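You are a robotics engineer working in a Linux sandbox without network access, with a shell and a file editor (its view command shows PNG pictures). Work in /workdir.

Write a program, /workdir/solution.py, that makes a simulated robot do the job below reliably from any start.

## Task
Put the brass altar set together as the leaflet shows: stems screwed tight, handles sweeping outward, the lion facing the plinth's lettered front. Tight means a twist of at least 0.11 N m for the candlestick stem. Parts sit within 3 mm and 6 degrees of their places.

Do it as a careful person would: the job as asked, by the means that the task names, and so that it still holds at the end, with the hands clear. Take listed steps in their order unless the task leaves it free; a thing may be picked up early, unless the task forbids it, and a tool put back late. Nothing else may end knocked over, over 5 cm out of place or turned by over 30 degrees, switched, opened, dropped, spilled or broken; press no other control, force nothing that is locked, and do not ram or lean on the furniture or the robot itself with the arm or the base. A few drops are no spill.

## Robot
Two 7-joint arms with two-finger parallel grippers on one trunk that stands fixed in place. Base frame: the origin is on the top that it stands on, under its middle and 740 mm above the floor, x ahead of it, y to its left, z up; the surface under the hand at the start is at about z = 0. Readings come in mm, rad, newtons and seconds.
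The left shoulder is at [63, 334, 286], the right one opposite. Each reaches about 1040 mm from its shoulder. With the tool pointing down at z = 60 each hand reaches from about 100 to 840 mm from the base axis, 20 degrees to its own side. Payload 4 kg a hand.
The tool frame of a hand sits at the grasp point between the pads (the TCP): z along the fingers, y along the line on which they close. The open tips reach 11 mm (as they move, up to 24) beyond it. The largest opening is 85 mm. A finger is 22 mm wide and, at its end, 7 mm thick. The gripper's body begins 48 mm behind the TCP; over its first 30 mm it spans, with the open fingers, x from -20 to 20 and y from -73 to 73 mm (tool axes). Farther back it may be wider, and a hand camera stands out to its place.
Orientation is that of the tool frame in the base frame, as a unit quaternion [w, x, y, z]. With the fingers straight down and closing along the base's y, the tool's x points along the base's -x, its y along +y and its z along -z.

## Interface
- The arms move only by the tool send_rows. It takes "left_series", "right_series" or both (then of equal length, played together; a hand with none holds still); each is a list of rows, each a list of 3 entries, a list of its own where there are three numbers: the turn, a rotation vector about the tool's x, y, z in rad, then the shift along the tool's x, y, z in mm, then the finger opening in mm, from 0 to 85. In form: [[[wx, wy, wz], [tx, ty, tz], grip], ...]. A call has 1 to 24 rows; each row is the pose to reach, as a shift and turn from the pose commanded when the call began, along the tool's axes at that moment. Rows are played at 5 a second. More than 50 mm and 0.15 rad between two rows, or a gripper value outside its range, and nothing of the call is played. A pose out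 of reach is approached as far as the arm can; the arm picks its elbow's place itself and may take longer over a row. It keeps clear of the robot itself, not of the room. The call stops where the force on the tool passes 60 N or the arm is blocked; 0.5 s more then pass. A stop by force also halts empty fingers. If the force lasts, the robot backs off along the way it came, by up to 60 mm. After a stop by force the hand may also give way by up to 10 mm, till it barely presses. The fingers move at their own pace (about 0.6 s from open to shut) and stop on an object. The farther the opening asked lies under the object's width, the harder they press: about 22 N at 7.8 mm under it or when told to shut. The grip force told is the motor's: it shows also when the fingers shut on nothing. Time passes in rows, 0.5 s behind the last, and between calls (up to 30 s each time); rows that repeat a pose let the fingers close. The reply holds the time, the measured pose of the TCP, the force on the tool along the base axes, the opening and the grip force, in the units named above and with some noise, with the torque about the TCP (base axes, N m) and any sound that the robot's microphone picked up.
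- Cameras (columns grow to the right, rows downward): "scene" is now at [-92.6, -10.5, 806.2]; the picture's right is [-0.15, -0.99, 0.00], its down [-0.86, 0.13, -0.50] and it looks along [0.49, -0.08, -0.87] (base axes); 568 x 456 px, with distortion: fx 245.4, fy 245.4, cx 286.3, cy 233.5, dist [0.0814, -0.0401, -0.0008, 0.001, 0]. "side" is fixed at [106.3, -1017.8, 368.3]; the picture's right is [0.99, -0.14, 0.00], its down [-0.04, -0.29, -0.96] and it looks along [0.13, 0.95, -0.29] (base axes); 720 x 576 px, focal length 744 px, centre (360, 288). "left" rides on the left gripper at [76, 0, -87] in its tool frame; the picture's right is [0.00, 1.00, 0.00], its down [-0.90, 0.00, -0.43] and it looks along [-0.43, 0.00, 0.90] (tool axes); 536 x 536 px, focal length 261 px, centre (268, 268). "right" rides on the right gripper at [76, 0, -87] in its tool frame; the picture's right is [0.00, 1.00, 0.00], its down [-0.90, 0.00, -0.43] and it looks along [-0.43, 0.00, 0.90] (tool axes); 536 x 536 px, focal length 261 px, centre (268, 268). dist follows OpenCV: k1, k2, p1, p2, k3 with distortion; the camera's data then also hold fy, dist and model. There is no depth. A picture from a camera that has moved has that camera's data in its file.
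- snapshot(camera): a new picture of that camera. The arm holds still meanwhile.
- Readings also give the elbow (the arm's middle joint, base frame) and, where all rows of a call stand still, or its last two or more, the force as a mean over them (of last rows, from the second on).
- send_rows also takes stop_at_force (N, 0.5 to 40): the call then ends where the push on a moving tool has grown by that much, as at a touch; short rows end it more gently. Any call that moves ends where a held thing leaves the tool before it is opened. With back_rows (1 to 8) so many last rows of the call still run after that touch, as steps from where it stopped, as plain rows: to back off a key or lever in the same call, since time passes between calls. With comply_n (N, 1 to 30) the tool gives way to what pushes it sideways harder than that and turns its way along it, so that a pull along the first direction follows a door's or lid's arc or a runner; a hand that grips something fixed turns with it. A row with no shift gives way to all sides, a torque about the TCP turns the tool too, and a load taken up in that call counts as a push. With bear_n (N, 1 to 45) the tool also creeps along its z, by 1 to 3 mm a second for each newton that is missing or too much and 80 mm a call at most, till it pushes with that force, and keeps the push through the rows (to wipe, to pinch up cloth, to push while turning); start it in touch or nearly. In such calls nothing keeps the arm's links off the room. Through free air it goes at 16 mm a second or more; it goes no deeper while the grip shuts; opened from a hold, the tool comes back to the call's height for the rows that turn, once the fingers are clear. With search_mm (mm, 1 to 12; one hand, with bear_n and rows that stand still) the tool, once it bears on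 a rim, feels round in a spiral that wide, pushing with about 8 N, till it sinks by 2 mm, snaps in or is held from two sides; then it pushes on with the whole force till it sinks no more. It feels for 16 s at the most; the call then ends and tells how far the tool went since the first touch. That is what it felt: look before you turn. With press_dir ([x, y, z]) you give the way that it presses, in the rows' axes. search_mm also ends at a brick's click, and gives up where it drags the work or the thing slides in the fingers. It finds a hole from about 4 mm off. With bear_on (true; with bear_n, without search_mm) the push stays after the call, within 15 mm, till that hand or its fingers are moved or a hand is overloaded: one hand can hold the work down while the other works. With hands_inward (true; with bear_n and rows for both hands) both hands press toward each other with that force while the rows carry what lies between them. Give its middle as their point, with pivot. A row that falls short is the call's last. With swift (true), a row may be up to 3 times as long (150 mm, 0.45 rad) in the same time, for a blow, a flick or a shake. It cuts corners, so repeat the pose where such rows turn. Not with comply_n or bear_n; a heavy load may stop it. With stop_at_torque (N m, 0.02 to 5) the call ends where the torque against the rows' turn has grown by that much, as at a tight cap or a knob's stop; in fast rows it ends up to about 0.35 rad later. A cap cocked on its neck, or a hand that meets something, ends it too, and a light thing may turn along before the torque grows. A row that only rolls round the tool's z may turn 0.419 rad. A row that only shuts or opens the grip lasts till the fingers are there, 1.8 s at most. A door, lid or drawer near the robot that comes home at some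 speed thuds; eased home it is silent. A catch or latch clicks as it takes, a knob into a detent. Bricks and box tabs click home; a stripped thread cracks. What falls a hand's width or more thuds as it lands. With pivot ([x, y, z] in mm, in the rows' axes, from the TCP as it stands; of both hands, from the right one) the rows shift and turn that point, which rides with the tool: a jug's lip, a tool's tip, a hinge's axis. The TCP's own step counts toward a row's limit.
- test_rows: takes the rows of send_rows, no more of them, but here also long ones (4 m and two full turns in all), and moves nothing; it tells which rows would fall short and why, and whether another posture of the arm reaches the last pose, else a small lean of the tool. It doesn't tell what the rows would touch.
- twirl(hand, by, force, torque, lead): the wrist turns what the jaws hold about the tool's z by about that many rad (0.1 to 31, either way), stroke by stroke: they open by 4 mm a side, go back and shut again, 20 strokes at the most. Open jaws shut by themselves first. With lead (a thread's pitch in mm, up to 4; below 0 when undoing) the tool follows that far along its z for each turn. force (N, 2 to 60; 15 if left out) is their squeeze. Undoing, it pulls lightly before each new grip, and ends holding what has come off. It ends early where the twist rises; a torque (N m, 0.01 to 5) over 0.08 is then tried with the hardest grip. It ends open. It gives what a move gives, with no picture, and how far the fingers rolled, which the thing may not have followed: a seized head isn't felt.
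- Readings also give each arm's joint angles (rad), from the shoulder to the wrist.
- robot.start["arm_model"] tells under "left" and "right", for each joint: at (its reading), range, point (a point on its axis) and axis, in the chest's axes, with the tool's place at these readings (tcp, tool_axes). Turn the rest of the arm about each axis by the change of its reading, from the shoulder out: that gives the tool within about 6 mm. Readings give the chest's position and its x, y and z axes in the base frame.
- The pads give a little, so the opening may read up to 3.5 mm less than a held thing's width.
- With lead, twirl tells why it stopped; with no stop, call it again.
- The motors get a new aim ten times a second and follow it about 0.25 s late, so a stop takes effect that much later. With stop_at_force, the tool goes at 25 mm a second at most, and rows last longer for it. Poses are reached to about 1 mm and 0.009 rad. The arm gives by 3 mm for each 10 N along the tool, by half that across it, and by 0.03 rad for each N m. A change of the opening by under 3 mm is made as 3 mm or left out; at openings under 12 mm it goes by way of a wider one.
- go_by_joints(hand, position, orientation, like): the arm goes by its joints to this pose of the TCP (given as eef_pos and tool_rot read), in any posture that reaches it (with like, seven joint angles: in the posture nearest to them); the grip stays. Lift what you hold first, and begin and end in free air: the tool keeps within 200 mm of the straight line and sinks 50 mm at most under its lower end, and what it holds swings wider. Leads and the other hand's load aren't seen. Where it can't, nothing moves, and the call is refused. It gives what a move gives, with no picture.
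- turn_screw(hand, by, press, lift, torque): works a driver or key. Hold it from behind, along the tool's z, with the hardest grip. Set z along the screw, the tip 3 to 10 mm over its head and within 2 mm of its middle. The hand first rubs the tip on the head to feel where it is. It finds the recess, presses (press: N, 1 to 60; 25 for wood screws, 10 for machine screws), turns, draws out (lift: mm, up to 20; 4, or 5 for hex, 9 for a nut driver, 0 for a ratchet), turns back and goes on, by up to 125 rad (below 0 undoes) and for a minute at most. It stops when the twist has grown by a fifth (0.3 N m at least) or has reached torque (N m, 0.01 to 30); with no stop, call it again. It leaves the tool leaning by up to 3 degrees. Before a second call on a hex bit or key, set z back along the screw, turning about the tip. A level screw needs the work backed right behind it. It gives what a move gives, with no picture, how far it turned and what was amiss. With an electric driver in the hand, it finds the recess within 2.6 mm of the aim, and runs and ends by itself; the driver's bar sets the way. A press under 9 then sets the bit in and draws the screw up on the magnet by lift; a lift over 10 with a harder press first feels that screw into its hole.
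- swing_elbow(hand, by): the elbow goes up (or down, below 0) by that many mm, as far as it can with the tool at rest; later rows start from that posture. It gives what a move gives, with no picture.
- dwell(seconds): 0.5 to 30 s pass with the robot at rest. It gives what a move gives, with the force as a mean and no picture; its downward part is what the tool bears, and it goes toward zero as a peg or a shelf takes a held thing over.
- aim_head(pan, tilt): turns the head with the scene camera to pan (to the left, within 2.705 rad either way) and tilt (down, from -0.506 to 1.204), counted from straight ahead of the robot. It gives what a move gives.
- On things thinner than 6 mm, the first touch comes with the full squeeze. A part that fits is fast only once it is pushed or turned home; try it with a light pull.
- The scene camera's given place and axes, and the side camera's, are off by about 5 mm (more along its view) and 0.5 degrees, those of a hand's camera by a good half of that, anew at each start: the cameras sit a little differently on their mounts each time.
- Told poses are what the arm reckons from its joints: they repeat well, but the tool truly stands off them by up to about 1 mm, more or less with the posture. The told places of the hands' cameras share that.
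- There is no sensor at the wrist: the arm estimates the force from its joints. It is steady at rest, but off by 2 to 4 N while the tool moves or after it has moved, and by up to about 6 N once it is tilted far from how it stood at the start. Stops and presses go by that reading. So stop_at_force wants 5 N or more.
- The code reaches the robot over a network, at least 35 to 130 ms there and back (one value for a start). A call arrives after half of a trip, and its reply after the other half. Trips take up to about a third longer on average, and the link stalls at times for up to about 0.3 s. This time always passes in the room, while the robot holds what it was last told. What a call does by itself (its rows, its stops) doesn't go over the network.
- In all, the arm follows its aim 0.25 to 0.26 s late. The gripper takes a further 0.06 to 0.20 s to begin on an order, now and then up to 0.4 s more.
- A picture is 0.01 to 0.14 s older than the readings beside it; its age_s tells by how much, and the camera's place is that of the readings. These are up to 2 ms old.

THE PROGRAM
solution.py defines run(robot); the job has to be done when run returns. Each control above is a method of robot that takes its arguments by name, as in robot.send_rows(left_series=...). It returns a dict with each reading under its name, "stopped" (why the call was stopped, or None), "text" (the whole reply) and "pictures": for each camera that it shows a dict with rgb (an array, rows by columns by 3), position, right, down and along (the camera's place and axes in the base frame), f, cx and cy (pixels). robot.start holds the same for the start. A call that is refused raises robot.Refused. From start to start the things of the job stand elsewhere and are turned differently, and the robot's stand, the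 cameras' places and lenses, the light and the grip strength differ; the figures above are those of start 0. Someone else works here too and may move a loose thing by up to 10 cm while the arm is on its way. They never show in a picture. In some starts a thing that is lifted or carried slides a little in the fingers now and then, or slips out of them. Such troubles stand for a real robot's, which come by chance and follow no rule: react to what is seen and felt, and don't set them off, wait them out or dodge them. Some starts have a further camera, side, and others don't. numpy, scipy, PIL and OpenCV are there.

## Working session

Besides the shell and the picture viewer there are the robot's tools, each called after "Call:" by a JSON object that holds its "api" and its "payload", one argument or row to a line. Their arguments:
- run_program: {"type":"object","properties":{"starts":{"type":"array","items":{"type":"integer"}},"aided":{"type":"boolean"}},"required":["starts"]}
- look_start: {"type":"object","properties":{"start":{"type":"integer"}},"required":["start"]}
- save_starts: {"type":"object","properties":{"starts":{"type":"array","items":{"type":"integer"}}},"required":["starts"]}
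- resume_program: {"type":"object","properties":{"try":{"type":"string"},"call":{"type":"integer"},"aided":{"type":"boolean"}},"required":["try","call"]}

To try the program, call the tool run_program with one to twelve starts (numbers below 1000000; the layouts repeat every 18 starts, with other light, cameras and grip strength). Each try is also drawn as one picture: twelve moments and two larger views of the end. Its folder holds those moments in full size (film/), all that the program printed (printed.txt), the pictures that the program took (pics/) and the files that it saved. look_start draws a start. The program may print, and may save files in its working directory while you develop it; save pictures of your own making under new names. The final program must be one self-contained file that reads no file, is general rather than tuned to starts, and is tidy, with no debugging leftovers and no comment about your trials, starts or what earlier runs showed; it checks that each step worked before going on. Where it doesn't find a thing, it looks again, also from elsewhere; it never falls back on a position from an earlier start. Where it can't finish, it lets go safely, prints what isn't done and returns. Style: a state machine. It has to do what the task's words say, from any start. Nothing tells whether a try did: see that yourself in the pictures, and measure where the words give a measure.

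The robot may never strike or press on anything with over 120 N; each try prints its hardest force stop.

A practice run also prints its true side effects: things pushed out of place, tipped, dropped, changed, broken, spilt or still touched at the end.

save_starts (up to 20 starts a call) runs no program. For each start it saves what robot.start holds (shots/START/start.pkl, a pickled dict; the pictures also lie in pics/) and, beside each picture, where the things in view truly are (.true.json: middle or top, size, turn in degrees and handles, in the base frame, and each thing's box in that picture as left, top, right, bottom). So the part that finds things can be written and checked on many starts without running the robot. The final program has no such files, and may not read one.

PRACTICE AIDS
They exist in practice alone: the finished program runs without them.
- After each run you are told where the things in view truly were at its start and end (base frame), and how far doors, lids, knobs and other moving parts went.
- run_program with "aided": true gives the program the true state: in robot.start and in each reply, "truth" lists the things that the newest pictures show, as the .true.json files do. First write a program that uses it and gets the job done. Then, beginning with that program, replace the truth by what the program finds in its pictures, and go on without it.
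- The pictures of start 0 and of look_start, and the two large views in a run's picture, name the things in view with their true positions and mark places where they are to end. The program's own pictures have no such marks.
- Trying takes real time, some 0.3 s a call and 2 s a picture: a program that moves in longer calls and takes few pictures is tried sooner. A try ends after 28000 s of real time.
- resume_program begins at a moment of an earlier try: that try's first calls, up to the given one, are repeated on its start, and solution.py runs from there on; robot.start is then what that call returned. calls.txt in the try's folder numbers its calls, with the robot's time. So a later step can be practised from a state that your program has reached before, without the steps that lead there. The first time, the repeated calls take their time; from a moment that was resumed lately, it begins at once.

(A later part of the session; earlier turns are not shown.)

```bash
cd /workdir && cat src/g_assembly.py
```

```text
# ---------------------------------------------------------------- the state machine

SWEEPS = [((320, 520), (330, 310), (310, 100)), ((230, 580), (390, 430), (390, 190), (270, 30))]
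NUDGES = (0, 0, 1.3, -1.3, 2.6, -2.6)
TWIST, THREAD_PITCH, THREAD_LENGTH = 0.17, 1.0, 4.0
MOST_STATES, MOST_SETBACKS, MOST_SURVEYS, MOST_INSPECTIONS = 800, 40, 10, 4


def upright(x, y, z, yaw):
    return pose((x, y, z), (0, 0, yaw)) @ TOOL_DOWN


class Assembly:
    """Each state is a method that does one step, checks it, and gives the next state."""

    def __init__(self, robot):
        self.robot = robot
        self.arms = [Arm(robot, name) for name in HANDS]
        self.plinth = Seat("plinth")
        self.seats = altar_seats(self.plinth)
        self.leaflets, self.loose, self.phantoms, self.stand = [], [], [], None
        self.views, self.spot, self.job, self.calibrated = [], None, None, False
        self.surveys, self.inspections, self.setbacks = 0, 0, collections.Counter()

    def run(self):
        state = self.begin
        for _ in range(MOST_STATES):
            try:
                state = state()
            except (Setback, ValueError, self.robot.Refused) as trouble:
                print(f"{state.__name__}: {trouble}")
                self.setbacks[self.job and self.job.key] += 1
                state = self.recover
            if state is None:
                break

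    # ------------------------------------------------------------ what is known

    @property
    def things(self):
        seated = [seat.part for seat in (self.plinth, *self.seats)]
        return [thing for thing in (*seated, self.stand, *self.loose, *self.leaflets) if thing]

    @property
    def open_seats(self):
        return [seat for seat in self.seats if seat.part is None]

    @property
    def missing(self):
        """The kinds of the parts that are neither in their seats nor known to lie anywhere."""
        wanted = collections.Counter(seat.kind for seat in self.open_seats)
        return list((wanted - collections.Counter(part.kind for part in self.loose)).elements())

    def cloud(self, arm, without=None):
        """Points on all that an arm's hand has to keep off: the things, the head's pole, and both arms' columns."""
        clouds = [place(thing.T, thing.shape.cloud) for thing in besides(self.things, without)]
        for other in self.arms:
            clouds += [column(*other.shoulder[:2], 48, 0, 190),
                       column(*other.shoulder[:2], 62, 190, 345 if other is arm else 750)]
        return np.vstack([*clouds, column(*POLE, 60, 0, 800)])

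    def locate(self, thing, views):
        """Fit a thing to the pictures, beginning with what it stands on; tells how well they bear it out."""
        root = [thing, *thing.bases][-1]
        if root.level:
            root.T = lifted(root.T, -root.bottom)
        if root in self.loose:
            return evidence(thing, views, self.things)
        for seat in self.seats:
            if seat.part:
                seat.part.T = seat.T
        start, tries = root.T, []
        for freedom, reaches, handicap in ((NUDGED, MEDIUM, 0), (ON_TABLE, COARSE, 0.08)):
            root.T = start
            tries.append((fit(root, views, freedom, reaches, self.things) - handicap, root.T))
        share, root.T = max(tries, key=lambda entry: entry[0])
        return share if thing is root else fit(thing, views, IN_PLACE, FINE, self.things)

    def judge(self, seat, views):
        """Note a part that the pictures show in an open seat: as done if it is home, else as loose."""
        home = Thing(seat.kind, seat.T)
        self.loose = [part for part in self.loose if part.kind != seat.kind or norm(part.middle - home.middle) > 25]
        part = detect_seated(seat, views, self.things) or detect_astray(seat, views, self.things)
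        if part and seat.holds(part) and seat.tight == seat.threaded:
            seat.part = Thing(seat.kind, seat.T, seat.under.part)
        elif part:
            print(f"the {seat.kind} is in its seat, but not home")
            self.loose.append(part)
        return part is not None

    def look_at(self, seat):
        """Close pictures of a seat, with what it is on fitted to them."""
        views = self.look_around(place(seat.T, SHAPES[seat.kind].middle), 110)
        self.locate(seat.under.part, views)
        return views

    def found_in(self, seats):
        """Whether a lost part turns up in one of these seats."""
        return any(self.judge(seat, self.look_at(seat)) for seat in seats if seat.tried and seat.under.part)

    def confirmed(self, seat, views):
        part = detect_seated(seat, views, besides(self.things, seat.part))
        return part is not None and seat.holds(part)

    def measure_load(self):
        """See how the part sits in the fingers; gives the picture, with the part screened off."""
        job, view = self.job, self.job.arm.look()
        before = job.part.T
        share = detect_load(job.part, job.grasp.point, view, self.things)
        if held_flat(job.part) and (lean_of(inverse(before) @ job.part.T) > 0.2 or distance(before, job.part.T) > 12):
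            # Too little shows of it to tell how far it has gone; it is taken to hang lower.
            job.part.T, share = lifted(before, -15), 0.0
        if job.arm.width < 3 or (share < 0.25 and not job.given_up):
            raise Setback(f"the {job.part.kind} has slipped")
        view.screens.append(Thing(job.part.kind, job.part.T))
        return view

    # ------------------------------------------------------------ getting about

    def fly(self, arm, goal, load=None):
        """Go high over everything to a goal; a hand that is down among the things first finds its way out."""
        if arm.aim[2, 3] < 240:
            hand, cloud = Gripper(arm.width, load), self.cloud(arm)
            hub = arm.before(arm.aim[1, 3], arm.angles(arm.aim)[0][6])
            if not arm.take_first(routes(arm, arm.aim, hub, hand, cloud, (20, 12))):
                arm.take_first(reversed(list(ascents(arm.aim, FLIGHT_HEIGHT, hand, cloud))))
        arm.fly(goal)

    def park(self, arm):
        if not arm.parked:
            self.fly(arm, upright(130, 700 * arm.side, 400, np.pi + 1.2 * arm.side))
            arm.parked = True

    def make_ready(self, arm, goal, load=None):
        """Clear the other arm away, and bring this one high up on the way to a goal, with its elbow up."""
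        self.park(*besides(self.arms, arm))
        self.fly(arm, arm.before(goal[1, 3], arm.angles(goal)[0][6]), load)

    def travel(self, arm, goal, load=None):
        """Go to a goal on a free path; if the arm can't follow any from its posture, from a fresh one high up."""
        def ways():
            task = (arm, arm.aim, goal, Gripper(arm.width, load), self.cloud(arm))
            return itertools.chain(low_routes(*task), routes(*task, (25, 12))) if load else routes(*task, (20, 12))

        step = 20 if load else 32
        if not arm.take_first(ways(), step):
            self.make_ready(arm, goal, load)
            if not arm.take_first(ways(), step):
                raise Setback("no free way")

    def look_around(self, spot, reach):
        """Pictures of a spot from several sides, by the arm that is at work if it can get there."""
        for arm in sorted(self.arms, key=lambda arm: arm.parked):
            goals, views = viewpoints(arm, spot, reach, self.cloud(arm)), []
            if goals and arm.parked:
                self.make_ready(arm, goals[0])
            for goal in goals:
                with contextlib.suppress(Setback):
                    self.travel(arm, goal)
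                    views.append(arm.look())
            if views:
                return views
        raise Setback("no place to look from")

    # ------------------------------------------------------------ states: finding things

    def begin(self):
        for arm in self.arms:
            arm.rise()
        return self.survey

    def survey(self):
        """Look over the whole table with both hands, from other places each time, and find the plinth."""
        self.job, self.views = None, []
        self.surveys += 1
        if self.surveys > MOST_SURVEYS:
            return None
        for arm, other in (self.arms, self.arms[::-1]):
            self.park(other)
            for x, y in SWEEPS[(self.surveys - 1) % len(SWEEPS)]:
                self.fly(arm, upright(x, arm.side * y, FLIGHT_HEIGHT, np.pi) @ spin(y=0.2))
                self.views.append(arm.look())
        T = detect_plinth(self.views, self.plinth.part, [seat.part for seat in self.seats if seat.part])
        if T is None:
            return self.survey
        self.plinth.part = self.plinth.part or Thing("plinth", T)
        self.plinth.part.T = T
        return self.identify if self.calibrated else self.calibrate

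    def calibrate(self):
        """Find how the cameras sit on their mounts from views of the plinth, and where the leaflets stand."""
        plinth = self.plinth.part
        for arm in self.arms:
            self.park(arm)
        self.robot.aim_head(pan=0.0, tilt=1.0)
        overview = View(self.robot.snapshot(camera="scene")["pictures"]["scene"])
        fit(Thing("plinth", plinth.T), [overview], FIXED, COARSE, mount=overview.mount)
        self.leaflets = detect_leaflets(overview)
        for arm in self.arms:
            position, cloud = np.array([min(plinth.T[0, 3], 340), plinth.T[1, 3], 170]), self.cloud(arm)
            middle = pose(position, arm.posture(position, -UP)[2])
            goals = [goal for goal in (middle @ spin(z=roll) for roll in (-2.4, -0.8, 0.8, 2.4))
                     if np.isfinite(arm.strain(goal)) and gripper(85.0).gap(goal, cloud) > 15]
            self.make_ready(arm, goals[0] if goals else middle)
            for goal in goals:
                self.travel(arm, goal)
                self.views.append(arm.look())
            fit(Thing("plinth", plinth.T), [view for view in self.views if view.mount is arm.mount],
                (*ON_TABLE[:5], 1e-4), COARSE + FINE, mount=arm.mount)
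        fit(plinth, self.views, ON_TABLE, COARSE)
        self.calibrated = True
        return self.identify

    def examine(self):
        """Take a close look round the spot where a part was put down or lost."""
        self.job = None
        if self.found_in(seat for seat in self.open_seats if seat.under.part and norm((seat.T[:3, 3] - self.spot)[:2]) < 45):
            return self.choose
        self.views = self.look_around(self.spot, 150)
        plinth = self.plinth.part
        if norm((self.spot - plinth.middle)[:2]) < 200 and self.locate(plinth, self.views) < 0.35:
            return self.survey
        return self.identify

    def identify(self):
        """Bring what is known of the loose parts up to date with the latest pictures."""
        views, untouched = self.views, not any(seat.tried for seat in self.seats) and not self.setbacks
        gone = [thing for thing in (self.stand, *self.loose) if thing and contrast(thing, views, self.things) < 0.3]
        self.loose = [part for part in self.loose if part not in gone and part.base not in gone]
        if self.stand in gone:
            self.stand = None
        flips = (0,) if self.stand else (0, np.pi)
        wanted = self.missing * untouched + ["rack", "stand"] * (self.stand is None)
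        for thing in detect(views, wanted, self.things, LAID_OUT):
            if thing.kind in self.missing:
                self.loose.append(thing)
            elif self.stand is None:
                self.stand = Thing("stand", facing(thing.T, views, SLOT_MARKS, lambda view: 0.55 - view.colour[..., 0]))
        if self.stand and "handle" in self.missing:
            self.loose += detect_handles(self.stand, views, self.things, flips)[:self.missing.count("handle")]
        self.loose += detect(views, self.missing, [*self.things, *self.phantoms], ANYHOW)
        return self.choose

    # ------------------------------------------------------------ states: taking a part

    def choose(self):
        """Plan the next move: a part to its seat if the hand can get there, else to a handier pose or place."""
        self.job = None
        if not self.open_seats:
            return self.inspect
        if self.setbacks.total() > MOST_SETBACKS:
            return None
        kind = self.open_seats[0].kind
        seats = [seat for seat in self.open_seats if seat.kind == kind]
        parts = [part for part in self.loose if part.kind == kind]
        if not parts:
            print(f"no {kind} found; looking again")
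            return self.choose if self.found_in(seats) else self.survey
        pairs = [(part, seat) for part in parts for seat in seats if kind == "handle" or lean_of(part.T) < 0.3]
        begun = [(part, seat) for part, seat in pairs if distance(part.T, seat.T) < 20]
        self.job = self.direct_job(begun or pairs) or self.staging_job(parts, seats) or self.shoving_job(parts)
        if self.job is None:
            raise Setback(f"no way to take the {kind}")
        return self.approach

    def direct_job(self, pairs):
        """The best job for one of these pairs of a part and a seat, counting what the other part will then cost."""
        def with_sequel(job):
            moves = [(part, [seat]) for part, seat in pairs if part is not job.part and seat not in job.seats]
            return self.cost_after(job.part, job.seats[0], moves), job

        return cheapest([self.plan(part, [seat]) for part, seat in pairs], with_sequel)[1]

    def staging_job(self, parts, goals):
        """The job that gives one of the parts the best pose that it can, at a place from which it gets on well."""
        options = {part: self.stagings(part) for part in parts}
        for rank, part in itertools.product(range(max(map(len, options.values()))), parts):
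            for seats in options[part][rank:rank + 1]:
                if self.plan(part, seats)[1]:
                    lying = lean_of(seats[0].T) > 1.4
                    onward = [(part, other) for other in (options[part][:rank] if lying else []) or [goals]]
                    for seat in seats:
                        seat.cost += self.cost_after(part, seat, onward)
                    return self.plan(part, seats)[1]
        return None

    def shoving_job(self, parts):
        shoves = [best_shove(arm, part, self.cloud(arm, part), self.setbacks) for part in parts for arm in self.arms]
        return min(shoves, key=lambda shove: shove[0])[1]

    def stagings(self, part):
        """Lists of places where a part can wait for a better grasp, the best list first."""
        cloud = self.cloud(self.arms[0], part)
        slots = [slot_seats(self.stand, self.loose)] if part.kind == "handle" and self.stand else []
        return slots + [table_seats(part, rest, self.arms, cloud) for rest in stages(part)]

    def cost_after(self, part, seat, moves):
        """What the cheapest of the moves (each a part and seats) would cost once a part is in a seat."""
        start, part.T = part.T, seat.T
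        costs = [self.plan(*move)[0] for move in moves]
        part.T = start
        return min(*costs, 15.0) if costs else 0.0

    def plan(self, part, seats):
        return best_job(self.arms, part, seats, self.cloud, self.setbacks)

    def approach(self):
        """Close in on the part, looking at it on the way; it may have been moved meanwhile."""
        job, arm, part = self.job, self.job.arm, self.job.part
        planned, views = job.pick, []
        self.make_ready(arm, planned)
        arm.set_fingers(job.grasp.opening)
        for back in STAND_OFFS:
            if views:
                arm.move([job.pick @ shift(z=-back)], step=5, stop_at_force=8)
            else:
                self.travel(arm, job.pick @ shift(z=-back))
            views.append(arm.look())
            if part.base is None and len(views) == 1:
                settle(part, views, self.things, 0.06)
            if self.locate(part, views) < 0.4:
                if contrast(part, views, self.things) > 0.3 and self.setbacks[job.key]:
                    self.phantoms.append(part)
                raise Setback(f"the {part.kind} is not where it was")
            if distance(job.pick, planned) > 10 or norm(turn_of(inverse(planned) @ job.pick)) > 0.3:
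                arm.move([arm.aim @ shift(z=back - STAND_OFFS[0])])
                return self.choose
        arm.move([job.pick], step=2, stop_at_force=8)
        return self.grasp if job.seats else self.shove

    def shove(self):
        """Push the part out of its tight spot."""
        job, arm = self.job, self.job.arm
        self.setbacks[job.key] += 1
        arm.follow([pose(job.stroke) @ arm.aim], step=3, stop_at_force=8)
        job.part.T = pose(job.stroke) @ job.part.T
        return self.recover

    def grasp(self):
        """Shut the fingers on the part and lift it."""
        job, arm, part = self.job, self.job.arm, self.job.part
        job.seat, job.turn = job.seats[0], np.eye(4)
        if job.seat.threaded and distance(part.T, job.seat.T) < STUD_LENGTH - 1.5:
            return self.screw
        arm.set_fingers(0)
        if not max(3, job.grasp.width - 6.5) < arm.width < job.grasp.width + 2.5:
            raise Setback(f"the fingers shut at {arm.width:.1f} mm on the {part.kind}")
        self.loose.remove(part)
        part.put(part.T, arm)
        part.local = shift(y=-(part.local @ job.grip)[1, 3]) @ part.local
        arm.move([lifted(arm.aim, 25)], step=5, stop_at_force=25)
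        self.measure_load()
        return self.carry

    # ------------------------------------------------------------ states: putting it in

    def carry(self):
        """Bring the part over the seat that suits the way it is held."""
        job = self.job
        job.under_way = True
        if not job.choose_seat(self.cloud(job.arm)):
            raise Setback(f"the {job.part.kind} can't be set down as it is held")
        job.seat.tried = True
        self.travel(job.arm, job.over(HOVERS[0]), job.part)
        return self.align if job.seat.under else self.set_down

    def align(self):
        """Look at the part and its seat together, from two heights."""
        job, arm, views = self.job, self.job.arm, []
        for height in HOVERS:
            arm.follow([job.over(height)], step=5, stop_at_force=8)
            views.append(self.measure_load())
            if job.swung:
                return self.carry
            if self.locate(job.seat.under.part, views) < 0.3:
                raise Setback(f"the {job.seat.under.kind} is not where it was")
        return self.insert

    def lower(self, slack, nudges):
        """Lower the part till it bears on something; tells whether it is then within slack of its place.

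        While it isn't, this is tried again with each nudge along the camera's line of sight, where pictures tell least.
        A loose fit is not pressed home, as that would shake the parts that are already in.
        """
        job, arm = self.job, self.job.arm
        past = -SHORTFALL if job.seat.under and not job.seat.threaded else 4
        for nudge in nudges:
            aside = pose(nudge * unit(np.cross(arm.aim[:3, 1], UP)))
            arm.follow([raised(arm.aim, job.over(3)[2, 3]), aside @ job.over(3)], step=4, stop_at_force=8)
            arm.follow([aside @ job.over(-job.seat.depth - past)], step=1.5, stop_at_force=6)
            if job.height > slack:
                self.measure_load()
            if job.height < slack:
                return True
        return False

    def insert(self):
        """Lower the part till it is home; if it keeps standing on the rim, feel for the hole."""
        job, arm = self.job, self.job.arm
        job.tries += 1
        slack = 2 + (THREAD_LENGTH + 0.3 if job.seat.threaded else SHORTFALL)
        if not self.lower(slack, NUDGES) and job.tries > 1:
            self.lower(slack, NUDGES[:1])
            arm.play([arm.aim] * 2, bear_n=10, search_mm=4, press_dir=(-arm.aim[2, :3]).tolist())
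            self.measure_load()
        if -3 < job.height < slack:
            return self.screw if job.seat.threaded else self.release
        arm.move([lifted(arm.aim, job.seat.depth + 10)], step=5, stop_at_force=25)
        if job.tries < 3:
            return self.align
        raise Setback(f"the {job.part.kind} doesn't go in")

    def screw(self):
        """Turn the stem down till it is tight. On its stud it stands by itself, so a poor hold can be mended."""
        job, arm, part, seat = self.job, self.job.arm, self.job.part, self.job.seat
        if job.held and (distance(job.pick, arm.T) > 1.5 or np.pi - lean_of(arm.T) > 0.02):
            part.put(lifted(seat.T @ job.turn, THREAD_LENGTH))
            arm.set_fingers(job.grasp.opening)
            arm.move([job.pick], step=4, stop_at_force=8)
        part.put(part.T)
        if seat.tight:
            arm.twirl(-6, 2 * TWIST, -THREAD_PITCH)
        for _ in range(5):
            arm.twirl(25, TWIST, THREAD_PITCH)
            seat.tight = "rose to the torque" in (arm.stopped or "")
            if seat.tight:
                return self.release
        raise Setback("the stem doesn't get tight")

    def set_down(self):
        """Lower the part till it bears on the table."""
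        job, arm = self.job, self.job.arm
        self.setbacks[job.key] += 1
        self.measure_load()
        if job.swung and not job.given_up:
            return self.carry
        self.lower(3, (0, 0))
        if not arm.stopped:
            arm.follow([lifted(arm.aim, -30)], step=1.5, stop_at_force=6)
        return self.release

    def release(self):
        """Let go and draw back."""
        job, arm, part = self.job, self.job.arm, self.job.part
        part.put(part.T)
        arm.set_fingers(max(arm.width + 6, job.grasp.opening))
        if abs(arm.squeeze) > 5:
            raise Setback(f"the fingers don't open from the {part.kind}")
        arm.move([arm.aim @ shift(z=-RETREAT)], step=8)
        self.spot = part.middle
        return self.check if job.seat.under else self.examine

    def check(self):
        """See from two sides whether the part sits where it was put."""
        job, arm, seat = self.job, self.job.arm, self.job.seat
        self.loose = [*besides(self.loose, job.part), Thing(seat.kind, seat.T)]
        views, cloud = [arm.look()], self.cloud(arm)
        aside = min((lifted(arm.aim, 40) @ spin(z=roll) for roll in (1.4, -1.4)),
                    key=lambda T: arm.strain(T) - job.grasp.open.gap(T, cloud, 25))
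        if np.isfinite(arm.strain(aside)) and job.grasp.open.gap(aside, cloud) > 10:
            self.travel(arm, aside)
            views.append(arm.look())
        else:
            views += self.look_at(seat)
        self.locate(seat.under.part, views)
        if not self.judge(seat, views):
            raise Setback(f"the {seat.kind} is not where it was put")
        if seat not in self.seats and seat.part:
            self.loose.append(seat.part)
        if seat not in self.seats or seat.part is None:
            self.setbacks[job.key] += 1
        return self.choose

    # ------------------------------------------------------------ states: trouble and the end

    def recover(self):
        """Put down what is still held; else get the hand clear, and look where the part has got to."""
        job = self.job
        if job is None:
            return self.survey
        arm, part = job.arm, job.part
        if job.held:
            arm.set_fingers(0)
            if arm.width > 3:
                return self.put_back if job.under_way and not job.given_up else self.let_go
            part.put(lifted(part.T, -part.bottom))
        self.loose = besides(self.loose, part)
        self.spot = part.middle
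        arm.set_fingers(max(arm.width, job.grasp.opening))
        arm.follow([lifted(arm.aim @ shift(z=-RETREAT), 10)], step=8)
        return self.examine

    def put_back(self):
        """Find a place on the table for a part that can't go to its seat now."""
        job, arm = self.job, self.job.arm
        job.given_up = True
        arm.follow([lifted(arm.aim, 20)], step=5, stop_at_force=25)
        self.measure_load()
        cloud = self.cloud(arm)
        for rest in stages(job.part) + FALLEN[job.part.kind]:
            job.seats = table_seats(job.part, rest, self.arms, cloud)
            if job.choose_seat(cloud):
                return self.carry
        return self.let_go

    def let_go(self):
        """Lower the part straight down till it bears on something, and open the fingers there."""
        job, arm = self.job, self.job.arm
        job.seat = Seat(job.part.kind)
        arm.follow([lifted(arm.aim, -job.part.bottom - 10)], step=3, stop_at_force=6)
        return self.release

    def inspect(self):
        """Look the whole set over once more; a part that is not home any more is done again."""
        self.inspections += 1
        if self.inspections > MOST_INSPECTIONS:
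            return None
        plinth = self.plinth.part
        views = self.look_around(plinth.middle + 70 * UP, 170)
        self.locate(plinth, views)
        for seat in self.seats:
            if not self.confirmed(seat, views) and not self.confirmed(seat, self.look_at(seat)):
                print(f"the {seat.kind} seems to be out of place")
                self.spot = seat.part.middle
                for other in [other for other in self.seats if seat.part in (other.part, *other.part.bases)]:
                    other.part = None
                return self.examine
        return None

    def finish(self):
        """Take the hands clear, and say what is not done."""
        try:
            if self.job and self.job.held:
                self.let_go()()
            for arm in self.arms:
                self.park(arm)
        except (Setback, self.robot.Refused) as trouble:
            print(f"the hands could not be taken clear: {trouble}")
        left = [seat.kind for seat in self.open_seats]
        print(f"not in place: {', '.join(left)}" if left else "the altar set is together")


def run(robot):
    assembly = Assembly(robot)
    try:
        assembly.run()
    finally:
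        assembly.finish()
```

```bash
cd /workdir && cat src/a_head.py dev/log.py dev/build.sh
```

```text
"""Assemble the brass altar set: urn, handles, lion lid, stems, drip pans and sockets, in the leaflet's order.

Every part has a 3D model whose edges are fitted to the hand cameras' pictures, on the table, in the fingers and
in its place. Grasps and paths are chosen against a model of the hands, the arms and the things on the table.
A state machine (class Assembly) takes each part through look, pick, fit and check, and starts it over when a
check fails. Lengths are in mm, angles in rad, poses are 4 x 4 matrices in the base frame.
"""
import collections
import contextlib
import functools
import itertools

import cv2
import numpy as np
from scipy.spatial import cKDTree
from scipy.spatial.transform import Rotation

UP = np.array([0.0, 0.0, 1.0])
HANDS = ("left", "right")


# ---------------------------------------------------------------- poses

def pose(position=(0, 0, 0), turn=(0, 0, 0)):
    """Pose from a position and a rotation vector or matrix."""
    T = np.eye(4)
    T[:3, :3] = turn if np.ndim(turn) == 2 else Rotation.from_rotvec(np.array(turn, float)).as_matrix()
    T[:3, 3] = position
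    return T


def shift(x=0.0, y=0.0, z=0.0):
    return pose((x, y, z), np.eye(3))


def spin(x=0.0, y=0.0, z=0.0):
    return pose(turn=(x, y, z))


def about_y(angle):
    c, s = np.cos(angle), np.sin(angle)
    return np.array([[c, 0, s], [0, 1, 0], [-s, 0, c]])


def about_z(angle):
    c, s = np.cos(angle), np.sin(angle)
    return np.array([[c, -s, 0], [s, c, 0], [0, 0, 1]])


def swing(start, end):
    """The rotation vector of the shortest turn that takes one direction to another."""
    axis = np.cross(start, end)
    return unit(axis) * np.arctan2(norm(axis), start @ end)


def lifted(T, height):
    return shift(z=height) @ T


def inverse(T):
    return np.linalg.inv(T)


def place(T, points):
    return np.asarray(points, float) @ T[:3, :3].T + T[:3, 3]


def turn_of(T):
    return Rotation.from_matrix(T[:3, :3]).as_rotvec()


def yaw_of(T):
    return np.arctan2(T[1, 0], T[0, 0])


def lean_of(T):
    """Angle between a pose's z axis and the vertical."""
    return np.arccos(np.clip(T[2, 2], -1, 1))


def norm(v):
    return np.linalg.norm(v, axis=-1)


def unit(v):
    return v / np.maximum(norm(v), 1e-12)[..., None]


def wrap(angle):
    return (angle + np.pi) % (2 * np.pi) - np.pi


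def distance(A, B):
    return norm(A[:3, 3] - B[:3, 3])


_CALLS,_SECS=1600,5000
import pickle as _pk, sys as _sys, builtins as _b, time as _tm
np.set_printoptions(suppress=True,precision=2,linewidth=200)
_NAMES={'altar plinth':'plinth','brass urn':'urn','lion lid':'lid','drip pan':'pan','candle socket':'socket','candlestick stem':'stem','handle stand':'stand','urn handle':'handle'}
_S=dict(n=0,asm=None,truth=[],t=0)
def _L(*a): _b.print(*a,file=open('log.txt','a'))
def print(*a,**k): _L('>>>',*a); _b.print(f"[{_S['t']:.0f}]",*a)
def _caller():
    f=_sys._getframe(2)
    while f and f.f_code.co_name not in _STATES: f=f.f_back
    return f.f_code.co_name if f else '?'
_STATES='survey calibrate examine identify choose approach shove grasp carry align insert screw set_down release check recover put_back let_go inspect finish'.split()
def _wrap(cls,name,after=None,before=None):
    f=getattr(cls,name)
    @functools.wraps(f)
    def w(*a,**k):
        b=before(*a,**k) if before else None
        r=f(*a,**k)
        if after: after(r,b,*a,**k)
        return r
    setattr(cls,name,w)
def _wrapf(name,after=None,before=None):
    f=globals()[name]
    def w(*a,**k):
        b=before(*a,**k) if before else None
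        r=f(*a,**k)
        if after: after(r,b,*a,**k)
        return r
    globals()[name]=w
def _d(A,B):
    d=inverse(A)@B; R=A[:3,:3]
    return f'{R@d[:3,3]} {np.degrees(R@turn_of(d)).round(1)}'
def _true(th):
    c=[t for t in _S['truth'] if _NAMES.get(t['name'])==th.kind]
    if not c: return ''
    t=min(c,key=lambda t:norm(th.middle-t['centre']))
    return f" | true{(np.array(t['centre'])-th.middle).round(1)} yaw {t['yaw']} ({np.degrees(yaw_of(th.T)):.0f}) tilt {t['tilt']} ({np.degrees(lean_of(th.T)):.0f})"
def _st(name):
    def before(self,*a):
        _S['asm']=self; j=self.job
        _L(f"== {name} t={_S['t']:.0f} call={self.robot._n} cpu={_tm.process_time():.0f}"+(f" {j.part.kind} {j.arm.name} lean {np.pi-lean_of(j.pick):.2f} cost {j.grasp.cost:.1f} pt {j.grasp.point[2]:.0f} at {j.part.middle.round()} tilt {np.degrees(lean_of(j.part.T)):.0f} -> {'SHOVE %s'%j.stroke if not j.seats else j.seats[0].under.kind if j.seats[0].under else 'table'}" if name=='approach' else ''))
    _wrap(Assembly,name,before=before)
for _n in _STATES: _st(_n)
def _read(r,b,self,reply):
    _S['t']=reply['time']; _S['reply']=reply
    if reply.get('stopped') or self.short: _L('   stop:',reply['stopped'],self.short,'F',self.force,'z %.1f'%self.T[2,3])
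    for k in reply:
        if 'hardest' in k and _S.get(k)!=reply[k]: _S[k]=reply[k]; print('HARDEST',k,reply[k])
    if self.elbow[2]<400 and self.elbow[0]>330: print('LOW ELBOW',self.name,self.elbow,self.T[:3,3])
    for k in reply:
        if 'sound' in k or 'heard' in k: _L('   ',k,reply[k])
_wrap(Arm,'read',after=_read)
_V0=View.__init__
def _vinit(self,picture,*a,**k): _V0(self,picture,*a,**k); self.picture=picture
View.__init__=_vinit
class _Snap:
    def __init__(s,r): s.r=r
    def __getattr__(s,k): return getattr(s.r,k)
    def snapshot(s,**k):
        r=s.r.snapshot(**k); _S['truth']=r.get('truth',[]); return r
_A0=Arm.__init__
def _ainit(self,robot,name): _A0(self,_Snap(robot),name)
Arm.__init__=_ainit
def _look(view,b,arm):
    a=_S['asm']; j=a.job; _S['n']+=1; view.number=_S['n']
    th=a.things
    ok,png=cv2.imencode('.png',np.ascontiguousarray(view.picture['rgb'][...,:3]))
    _pk.dump(dict(n=_S['n'],state=_caller(),arm=arm.name,pic={k:v for k,v in view.picture.items() if k!='rgb'},png=png,mount=arm.mount.copy(),tool=arm.T,width=arm.width,truth=_S['truth'],
        things=[(t.kind,t.T,th.index(t.base) if t.base in th else None) for t in th],part=j and (j.part.kind,j.part.T,th.index(j.part) if j.part in th else None),load=j.part.local if j and j.held else None),open('looks.pkl','ab'))
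_wrap(Arm,'look',after=_look)
def _loc(r,b,self,thing,views,*a): _L(f'   #{views[-1].number} locate {thing.kind} {r:.2f} moved {_d(b,thing.T)}{_true(thing)}')
_wrap(Assembly,'locate',after=_loc,before=lambda self,thing,*a:thing.T)
def _ml(r,b,part,contact,view,others):
    _L(f'   #{view.number} load {r:.2f} w {part.base.width} moved {_d(b,part.T)}{_true(part)}')
    if distance(b,part.T)>1.5: _b.print(f"[{_S['t']:.0f}] ({part.kind} slid {distance(b,part.T):.0f})")
_wrapf('detect_load',after=_ml,before=lambda part,*a:part.T)
def _cal(r,b,self): _L('   mounts',[(a.mount[:3,3].round(1),np.degrees(turn_of(a.mount)).round(2)) for a in self.arms],'leaflets',[l.T[:2,3] for l in self.leaflets],_true(self.plinth.part))
_wrap(Assembly,'calibrate',after=_cal)
_wrap(Assembly,'identify',after=lambda r,b,self:_L('   views',[v.number for v in self.views],'found',[(t.kind,t.middle.round().tolist(),round(np.degrees(lean_of(t.T)))) for t in self.loose]))
def _ins(r,b,self):
    j=self.job; _L('   off home',_d(j.over(-j.seat.depth),j.arm.T),'F',j.arm.force,'->',r.__name__)
_wrap(Assembly,'insert',after=_ins)
def _play(r,b,self,poses,*a,**k):
    if 'search_mm' in k: _L('   SEARCH',_S['reply']['text'][:400]); _b.print(f"[{_S['t']:.0f}] (search {_S['asm'].job.part.kind})")
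_wrap(Arm,'play',after=_play)
_wrap(Arm,'twirl',after=lambda r,b,self,*a:_L('   twirl',r,'w',self.width,'z',self.T[2,3]))
_wrap(Seat,'holds',after=lambda r,b,self,part:_L('   holds',self.kind,r,_d(self.T,part.T),_true(part)))
def _seated(r,b,seat,views,others):
    h=Thing(seat.kind,seat.T)
    _L(f'   #{views[-1].number} seated {seat.kind}',r is not None,'home share %.2f'%fit(h,views,IN_PLACE,FINE,others),'contrast %.2f'%contrast(h,views,others))
_wrapf('detect_seated',after=_seated)

def _rec(self):
    j=self.job
    if j and j.held: _b.print(f"[{_S['t']:.0f}] ({j.part.kind} at {j.part.middle.round()} bottom {j.part.bottom:.0f}, grasped at t={_S.get('tg',0):.0f})")
_wrap(Assembly,'recover',before=_rec)
_wrap(Arm,'set_fingers',after=lambda r,b,self,o:_S.update(tg=_S['t']) if o==0 and self.width>3 else None)
_wrap(Arm,'lift_elbow',before=lambda self:self.elbow,after=lambda r,b,self:norm(b-self.elbow)>3 and _L('   elbow',b,'->',self.elbow))
#!/bin/bash
# usage: dev/build.sh [dev files...]  -> solution.py (with watchdog when dev files are given)
cd /workdir
cat src/*.py "$@" > solution.py
if [ $# -gt 0 ]; then cat dev/guard.py >> solution.py; fi
python3 -c "import ast;ast.parse(open('solution.py').read())" && wc -l solution.py
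```

```bash
cd /workdir && cat runs/035_start66/printed.txt | cut -c1-220 | head -70; grep -n "no way there" runs/035_start66/log.txt | head; 
```

```text
[649] carry: it found no way there; nothing moved
[649] (stem at [318. 418. 321.] bottom 287, grasped at t=625)
[652] carry: it found no way there; nothing moved
[652] (stem at [318. 418. 341.] bottom 307, grasped at t=651)
[698] examine: it found no way there; nothing moved
[742] no stem found; looking again
[825] approach: the stem is not where it was
[842] no stem found; looking again
[885] no stem found; looking again
[977] approach: the stem is not where it was
[1001] no stem found; looking again
[1044] no stem found; looking again
[1044] survey: it found no way there; nothing moved
[1094] no stem found; looking again
[1186] approach: the stem is not where it was
[1203] no stem found; looking again
[1245] no stem found; looking again
[1258] not in place: stem, pan, pan, socket, socket
[1258] real time 1441 cpu 203 calls 535
123:>>> carry: it found no way there; nothing moved
128:>>> carry: it found no way there; nothing moved
134:>>> examine: it found no way there; nothing moved
179:>>> survey: it found no way there; nothing moved
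```

```bash
cd /workdir && cat runs/035_start72/printed.txt | cut -c1-220 | head -50; ls runs/035_start72; cat dev/guard.py
```

```text
[347] (lid slid 3)
[605] HARDEST hardest press of base, trunk or arm so far 57 N
[605] LOW ELBOW right [ 477.8 -323.1  332.1] [390.3 226.4  92. ]
[605] carry: the right hand was stopped: stopped in row 7 (right hand): the arm was blocked (upper arm on something outside); the commanded pose is now the measured one
[605] (stem at [386. 239.  91.] bottom 45, grasped at t=590)
[607] LOW ELBOW right [ 477.8 -323.1  332.1] [390.4 226.5  91.8]
[608] LOW ELBOW right [ 477.1 -323.9  346. ] [389.9 226.8 112.1]
[611] HARDEST hardest press of base, trunk or arm so far 62 N
[611] LOW ELBOW right [ 477.9 -332.1  332.4] [388.6 216.7 108.5]
[611] carry: the right hand was stopped: stopped in row 5 (right hand): the arm was blocked (upper arm on something outside); the commanded pose is now the measured one
[611] (stem at [383. 228. 107.] bottom 61, grasped at t=607)
[613] LOW ELBOW right [ 477.9 -332.2  330.9] [388.5 216.8 108.2]
[618] HARDEST hardest press of base, trunk or arm so far 63 N
[618] LOW ELBOW right [ 478.9 -327.   330.1] [398.2 216.4  77.1]
[620] LOW ELBOW right [ 478.9 -327.   330.1] [398.5 216.6  77.2]
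[621] LOW ELBOW right [ 475.7 -360.1  342.9] [408.7 185.7 100.7]
[862] (pan slid 25)
[865] carry: the right hand was stopped: stopped in row 1 (right hand): the held thing left the tool; the commanded pose is now the measured one
[865] (pan at [113.  20.   8.] bottom 2, grasped at t=860)
[1070] carry: the left hand was stopped: stopped in row 8 (left hand): the held thing left the tool; the commanded pose is now the measured one
[1070] (socket at [273.  15.  99.] bottom 83, grasped at t=1064)
[1150] (socket slid 2)
[1342] the altar set is together
[1342] real time 1633 cpu 204 calls 601
calls.txt
film
film.png
log.txt
looks.pkl
pics
printed.txt
solution.py

import time as _time
class _Stop(BaseException): pass
class _Guard:
    def __init__(s,r,calls,secs): s._r=r; s._n=0; s._t=_time.time(); s._calls=calls; s._secs=secs; s.start=r.start; s.Refused=r.Refused
    def __getattr__(s,k):
        f=getattr(s._r,k)
        def call(*a,**kw):
            s._n+=1
            if s._n>s._calls or _time.time()-s._t>s._secs: raise _Stop(f'WATCHDOG after {s._n} calls')
            return f(*a,**kw)
        return call
_run=run
def run(robot):
    import signal,threading
    g=_Guard(robot,_CALLS,_SECS)
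    def alarm(*a): raise _Stop('WATCHDOG alarm')
    try: signal.signal(signal.SIGALRM,alarm); signal.alarm(_SECS+60)
    except Exception as e: print('no alarm',e)
    try: _run(g)
    except _Stop as e: print(e)
    try: signal.alarm(0)
    except Exception: pass
    print('real time',round(_time.time()-g._t),'cpu',round(_time.process_time()),'calls',g._n)
```

```bash
cd /workdir && sed -n 100,140p runs/035_start66/log.txt | cut -c1-260; echo; head -c 1500 runs/035_start66/calls.txt
```

```text
== insert t=430 call=227 cpu=66
   stop: stopped in row 7 (right hand): the force on the tool changed by as much as was asked; the commanded pose now lies on the row's line, as far along as the tool got False F [-0.6 -0.9  0.4] z 143.7
   off home [-0.38  0.    4.6 ] [-0.  0. -0.] F [-0.6 -0.9  0.4] -> screw
== screw t=434 call=229 cpu=66
   twirl 15.359 w 31.9 z 141.2
   stop: the twist at the wrist rose to the torque asked for False F [-1.5 -0.1 -2.2] z 139.9
   twirl 9.652 w 31.9 z 139.9
== release t=556 call=231 cpu=66
== check t=560 call=233 cpu=66
   #54 locate plinth 0.67 moved [ 0.17 -0.01  0.32] [-0.  -0.   0.4] | true[0.2 0.6 0.9] yaw -89.0 (-89) tilt 0 (0)
   #54 seated stem True home share 0.80 contrast 0.92
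   holds stem True [-0.    0.11  0.03] [ 0.1  0.  -0. ]  | true[0.5 0.6 0.3] yaw -72.0 (-89) tilt 0 (0)
== choose t=565 call=238 cpu=67
== approach t=565 call=238 cpu=95 stem left lean 0.55 cost 0.3 pt 37 at [370.  56.  14.] tilt 91 -> table
   #55 locate stem 0.83 moved [-0.11 -0.11 -0.58] [ 0.  -0.   0.1] | true[-0.  1.  2.] yaw 36.0 (57) tilt 91 (90)
   #56 locate stem 0.84 moved [0.01 0.09 0.22] [ 0.  -0.   0.2] | true[0.1 0.8 1.7] yaw 36.0 (57) tilt 91 (90)
   #57 locate stem 0.84 moved [0.04 0.33 1.06] [-0.4  0.5 -0.2] | true[-0.1  0.6  1.1] yaw 36.0 (155) tilt 91 (90)
== grasp t=623 call=252 cpu=95
   #58 load 0.81 w 26.8 moved [-0.25  0.19 -0.09] [-0.   0.1  0.1] | true[0.2 0.4 0.7] yaw 15.0 (-177) tilt 91 (90)
== carry t=626 call=255 cpu=95
   stop: None True F [ 1.2 -0.3 -3.4] z 79.8
   stop: None True F [-0.4  0.6 -2. ] z 80.0
   elbow [239.1 119.1 602.9] -> [153.  279.1 692.9]
>>> carry: it found no way there; nothing moved
== recover t=649 call=275 cpu=96
== put_back t=651 call=276 cpu=96
   #59 load 0.88 w 26.8 moved [ 0.1  -0.07 -0.02] [ 0.  -0.  -0.1] | true[-1.   0.3  0.7] yaw 98.0 (-82) tilt 60 (60)
== carry t=652 call=278 cpu=97
>>> carry: it found no way there; nothing moved
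== recover t=652 call=287 cpu=97
== let_go t=656 call=288 cpu=97
== release t=681 call=293 cpu=97
    heard thud, thud
== examine t=684 call=295 cpu=97
>>> examine: it found no way there; nothing moved
== recover t=698 call=316 cpu=98
== survey t=698 call=316 cpu=98
== identify t=742 call=333 cpu=99
   views [61, 62, 63, 64, 65, 66, 67, 68] found [('pan', [205.0, -241.0, 7.0], 0), ('pan', [459.0, -112.0, 7.0], 0), ('socket', [107.0, 44.0, 16.0], 0), ('socket', [238.0, -65.0, 16.0], 0)]
== choose t=742 call=333 cpu=100
>>> no stem found; looking again

1 0.8 s send_rows
2 7.0 s go_by_joints
3 12.5 s go_by_joints
4 12.7 s snapshot
5 16.2 s go_by_joints
6 16.3 s snapshot
7 19.6 s go_by_joints
8 19.7 s snapshot
9 26.2 s go_by_joints
10 28.8 s go_by_joints
11 28.9 s snapshot
12 32.5 s go_by_joints
13 32.7 s snapshot
14 35.9 s go_by_joints
15 36.0 s snapshot
16 42.9 s go_by_joints
17 44.5 s aim_head
18 44.6 s snapshot
19 56.0 s go_by_joints
20 56.2 s test_rows
21 58.7 s send_rows
22 60.0 s send_rows
23 60.1 s snapshot
24 60.2 s test_rows
25 62.7 s send_rows
26 65.1 s send_rows
27 66.1 s send_rows
28 66.3 s snapshot
29 66.4 s test_rows
30 68.9 s send_rows
31 71.3 s send_rows
32 71.4 s snapshot
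33 71.6 s test_rows
34 74.0 s send_rows
35 76.5 s send_rows
36 78.6 s swing_elbow
37 79.6 s send_rows
38 79.8 s snapshot
39 80.2 s test_rows
40 82.7 s send_rows
41 83.9 s send_rows
42 93.0 s go_by_joints
43 100.2 s go_by_joints
44 100.4 s test_rows
45 102.8 s send_rows
46 104.0 s send_rows
47 104.1 s snapshot
48 104.3 s test_rows
49 106.7 s send_rows
50 109.2 s send_rows
51 110.2 s send_rows
52 110.3 s snapshot
53 110.5 s test_rows
54 112.9 s send_rows
55 115.3 s send_rows
56 115.5 s snapshot
57 115.7 s test_rows
58 118.1 s send_rows
59 120.5 s send_rows
60 121.5 s send_rows
61 121.7 s snapshot
62 151.8 s test_rows
63 154.2 s send_rows
64 155.4 s send_rows
65 165.3 s go_by_joints
66 167.3 s send_rows
67 167.5 s test_rows
68 169.5 s send_rows
69 169.6 s snapshot
70 172.9 s send_rows
71 173.0 s snapshot
72 175.1 s send_rows
73 175.3 s snapsho
```

```bash
cd /workdir && grep -n "LOW ELBOW" runs/035_start72/log.txt | head -2; n=$(grep -n "LOW ELBOW" runs/035_start72/log.txt | head -1 | cut -d: -f1); sed -n $((n-16)),$((n+22))p runs/035_start72/log.txt | cut -c1-260; grep -c elbow runs/035_start*/log.txt
```

```text
122:>>> LOW ELBOW right [ 477.8 -323.1  332.1] [390.3 226.4  92. ]
125:>>> LOW ELBOW right [ 477.8 -323.1  332.1] [390.4 226.5  91.8]
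   twirl 8.308 w 32.4 z 144.9
== release t=529 call=230 cpu=56
== check t=533 call=232 cpu=56
   #54 locate plinth 0.72 moved [ 0.09  0.03 -0.08] [-0.  0. -0.] | true[-0.1 -0.  -0. ] yaw -99.0 (-99) tilt 0 (0)
   #54 seated stem True home share 0.70 contrast 0.85
   holds stem True [ 0.15 -0.46  1.15] [-0.1  0.2  0. ]  | true[ 0.4 -0.1 -1.7] yaw -83.0 (-99) tilt 0 (0)
== choose t=538 call=237 cpu=57
== approach t=538 call=237 cpu=90 stem right lean 0.55 cost 0.0 pt 37 at [333. 226.  15.] tilt 91 -> table
   #55 locate stem 0.78 moved [ 0.07  0.25 -0.15] [ 0.1 -0.  -0. ] | true[-0.9 -0.9  0.2] yaw -103.0 (74) tilt 91 (91)
   #56 locate stem 0.78 moved [-0.28 -1.06  0.77] [-0.2  0.  -0. ] | true[-0.6  0.1 -0.8] yaw -103.0 (70) tilt 91 (90)
   #57 locate stem 0.77 moved [-0.   -0.42  0.34] [ 0.  0. -0.] | true[-0.6  0.5 -1.1] yaw -103.0 (72) tilt 91 (90)
== grasp t=588 call=251 cpu=91
   #58 load 0.83 w 26.9 moved [ 0.19 -0.02  0.09] [ 0.1 -0.   0. ] | true[-0.1  0.2 -1.2] yaw -114.0 (83) tilt 91 (90)
== carry t=591 call=254 cpu=91
   stop: stopped in row 7 (right hand): the arm was blocked (upper arm on something outside); the commanded pose is now the measured one False F [-0.2 -0.2 -2.2] z 92.0
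>>> HARDEST hardest press of base, trunk or arm so far 57 N
>>> LOW ELBOW right [ 477.8 -323.1  332.1] [390.3 226.4  92. ]
>>> carry: the right hand was stopped: stopped in row 7 (right hand): the arm was blocked (upper arm on something outside); the commanded pose is now the measured one
== recover t=605 call=260 cpu=91
>>> LOW ELBOW right [ 477.8 -323.1  332.1] [390.4 226.5  91.8]
== put_back t=607 call=261 cpu=92
>>> LOW ELBOW right [ 477.1 -323.9  346. ] [389.9 226.8 112.1]
   #59 load 0.78 w 26.9 moved [-0.02 -0.08 -0.06] [-0.1  0.  -0. ] | true[-0.4  1.9  0.2] yaw -71.0 (109) tilt 6 (6)
== carry t=608 call=263 cpu=92
   stop: stopped in row 5 (right hand): the arm was blocked (upper arm on something outside); the commanded pose is now the measured one False F [ 0.7 -1.5 -1. ] z 108.5
>>> HARDEST hardest press of base, trunk or arm so far 62 N
>>> LOW ELBOW right [ 477.9 -332.1  332.4] [388.6 216.7 108.5]
>>> carry: the right hand was stopped: stopped in row 5 (right hand): the arm was blocked (upper arm on something outside); the commanded pose is now the measured one
== recover t=611 call=265 cpu=92
>>> LOW ELBOW right [ 477.9 -332.2  330.9] [388.5 216.8 108.2]
== let_go t=613 call=266 cpu=92
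   stop: stopped in row 17 (right hand): the arm was blocked (upper arm on something outside); the commanded pose is now the measured one False F [ 1.1 -0.6 -2.4] z 77.1
>>> HARDEST hardest press of base, trunk or arm so far 63 N
>>> LOW ELBOW right [ 478.9 -327.   330.1] [398.2 216.4  77.1]
== release t=618 call=267 cpu=92
>>> LOW ELBOW right [ 478.9 -327.   330.1] [398.5 216.6  77.2]
>>> LOW ELBOW right [ 475.7 -360.1  342.9] [408.7 185.7 100.7]
== examine t=621 call=269 cpu=92
   elbow [ 413.2 -226.8  491.1] -> [ 295.9 -150.9  585. ]
runs/035_start66/log.txt:4
runs/035_start67/log.txt:2
runs/035_start68/log.txt:4
runs/035_start69/log.txt:3
runs/035_start70/log.txt:4
runs/035_start71/log.txt:4
runs/035_start72/log.txt:3
runs/035_start73/log.txt:2
runs/035_start74/log.txt:1
runs/035_start75/log.txt:3
runs/035_start76/log.txt:2
runs/035_start77/log.txt:6
```

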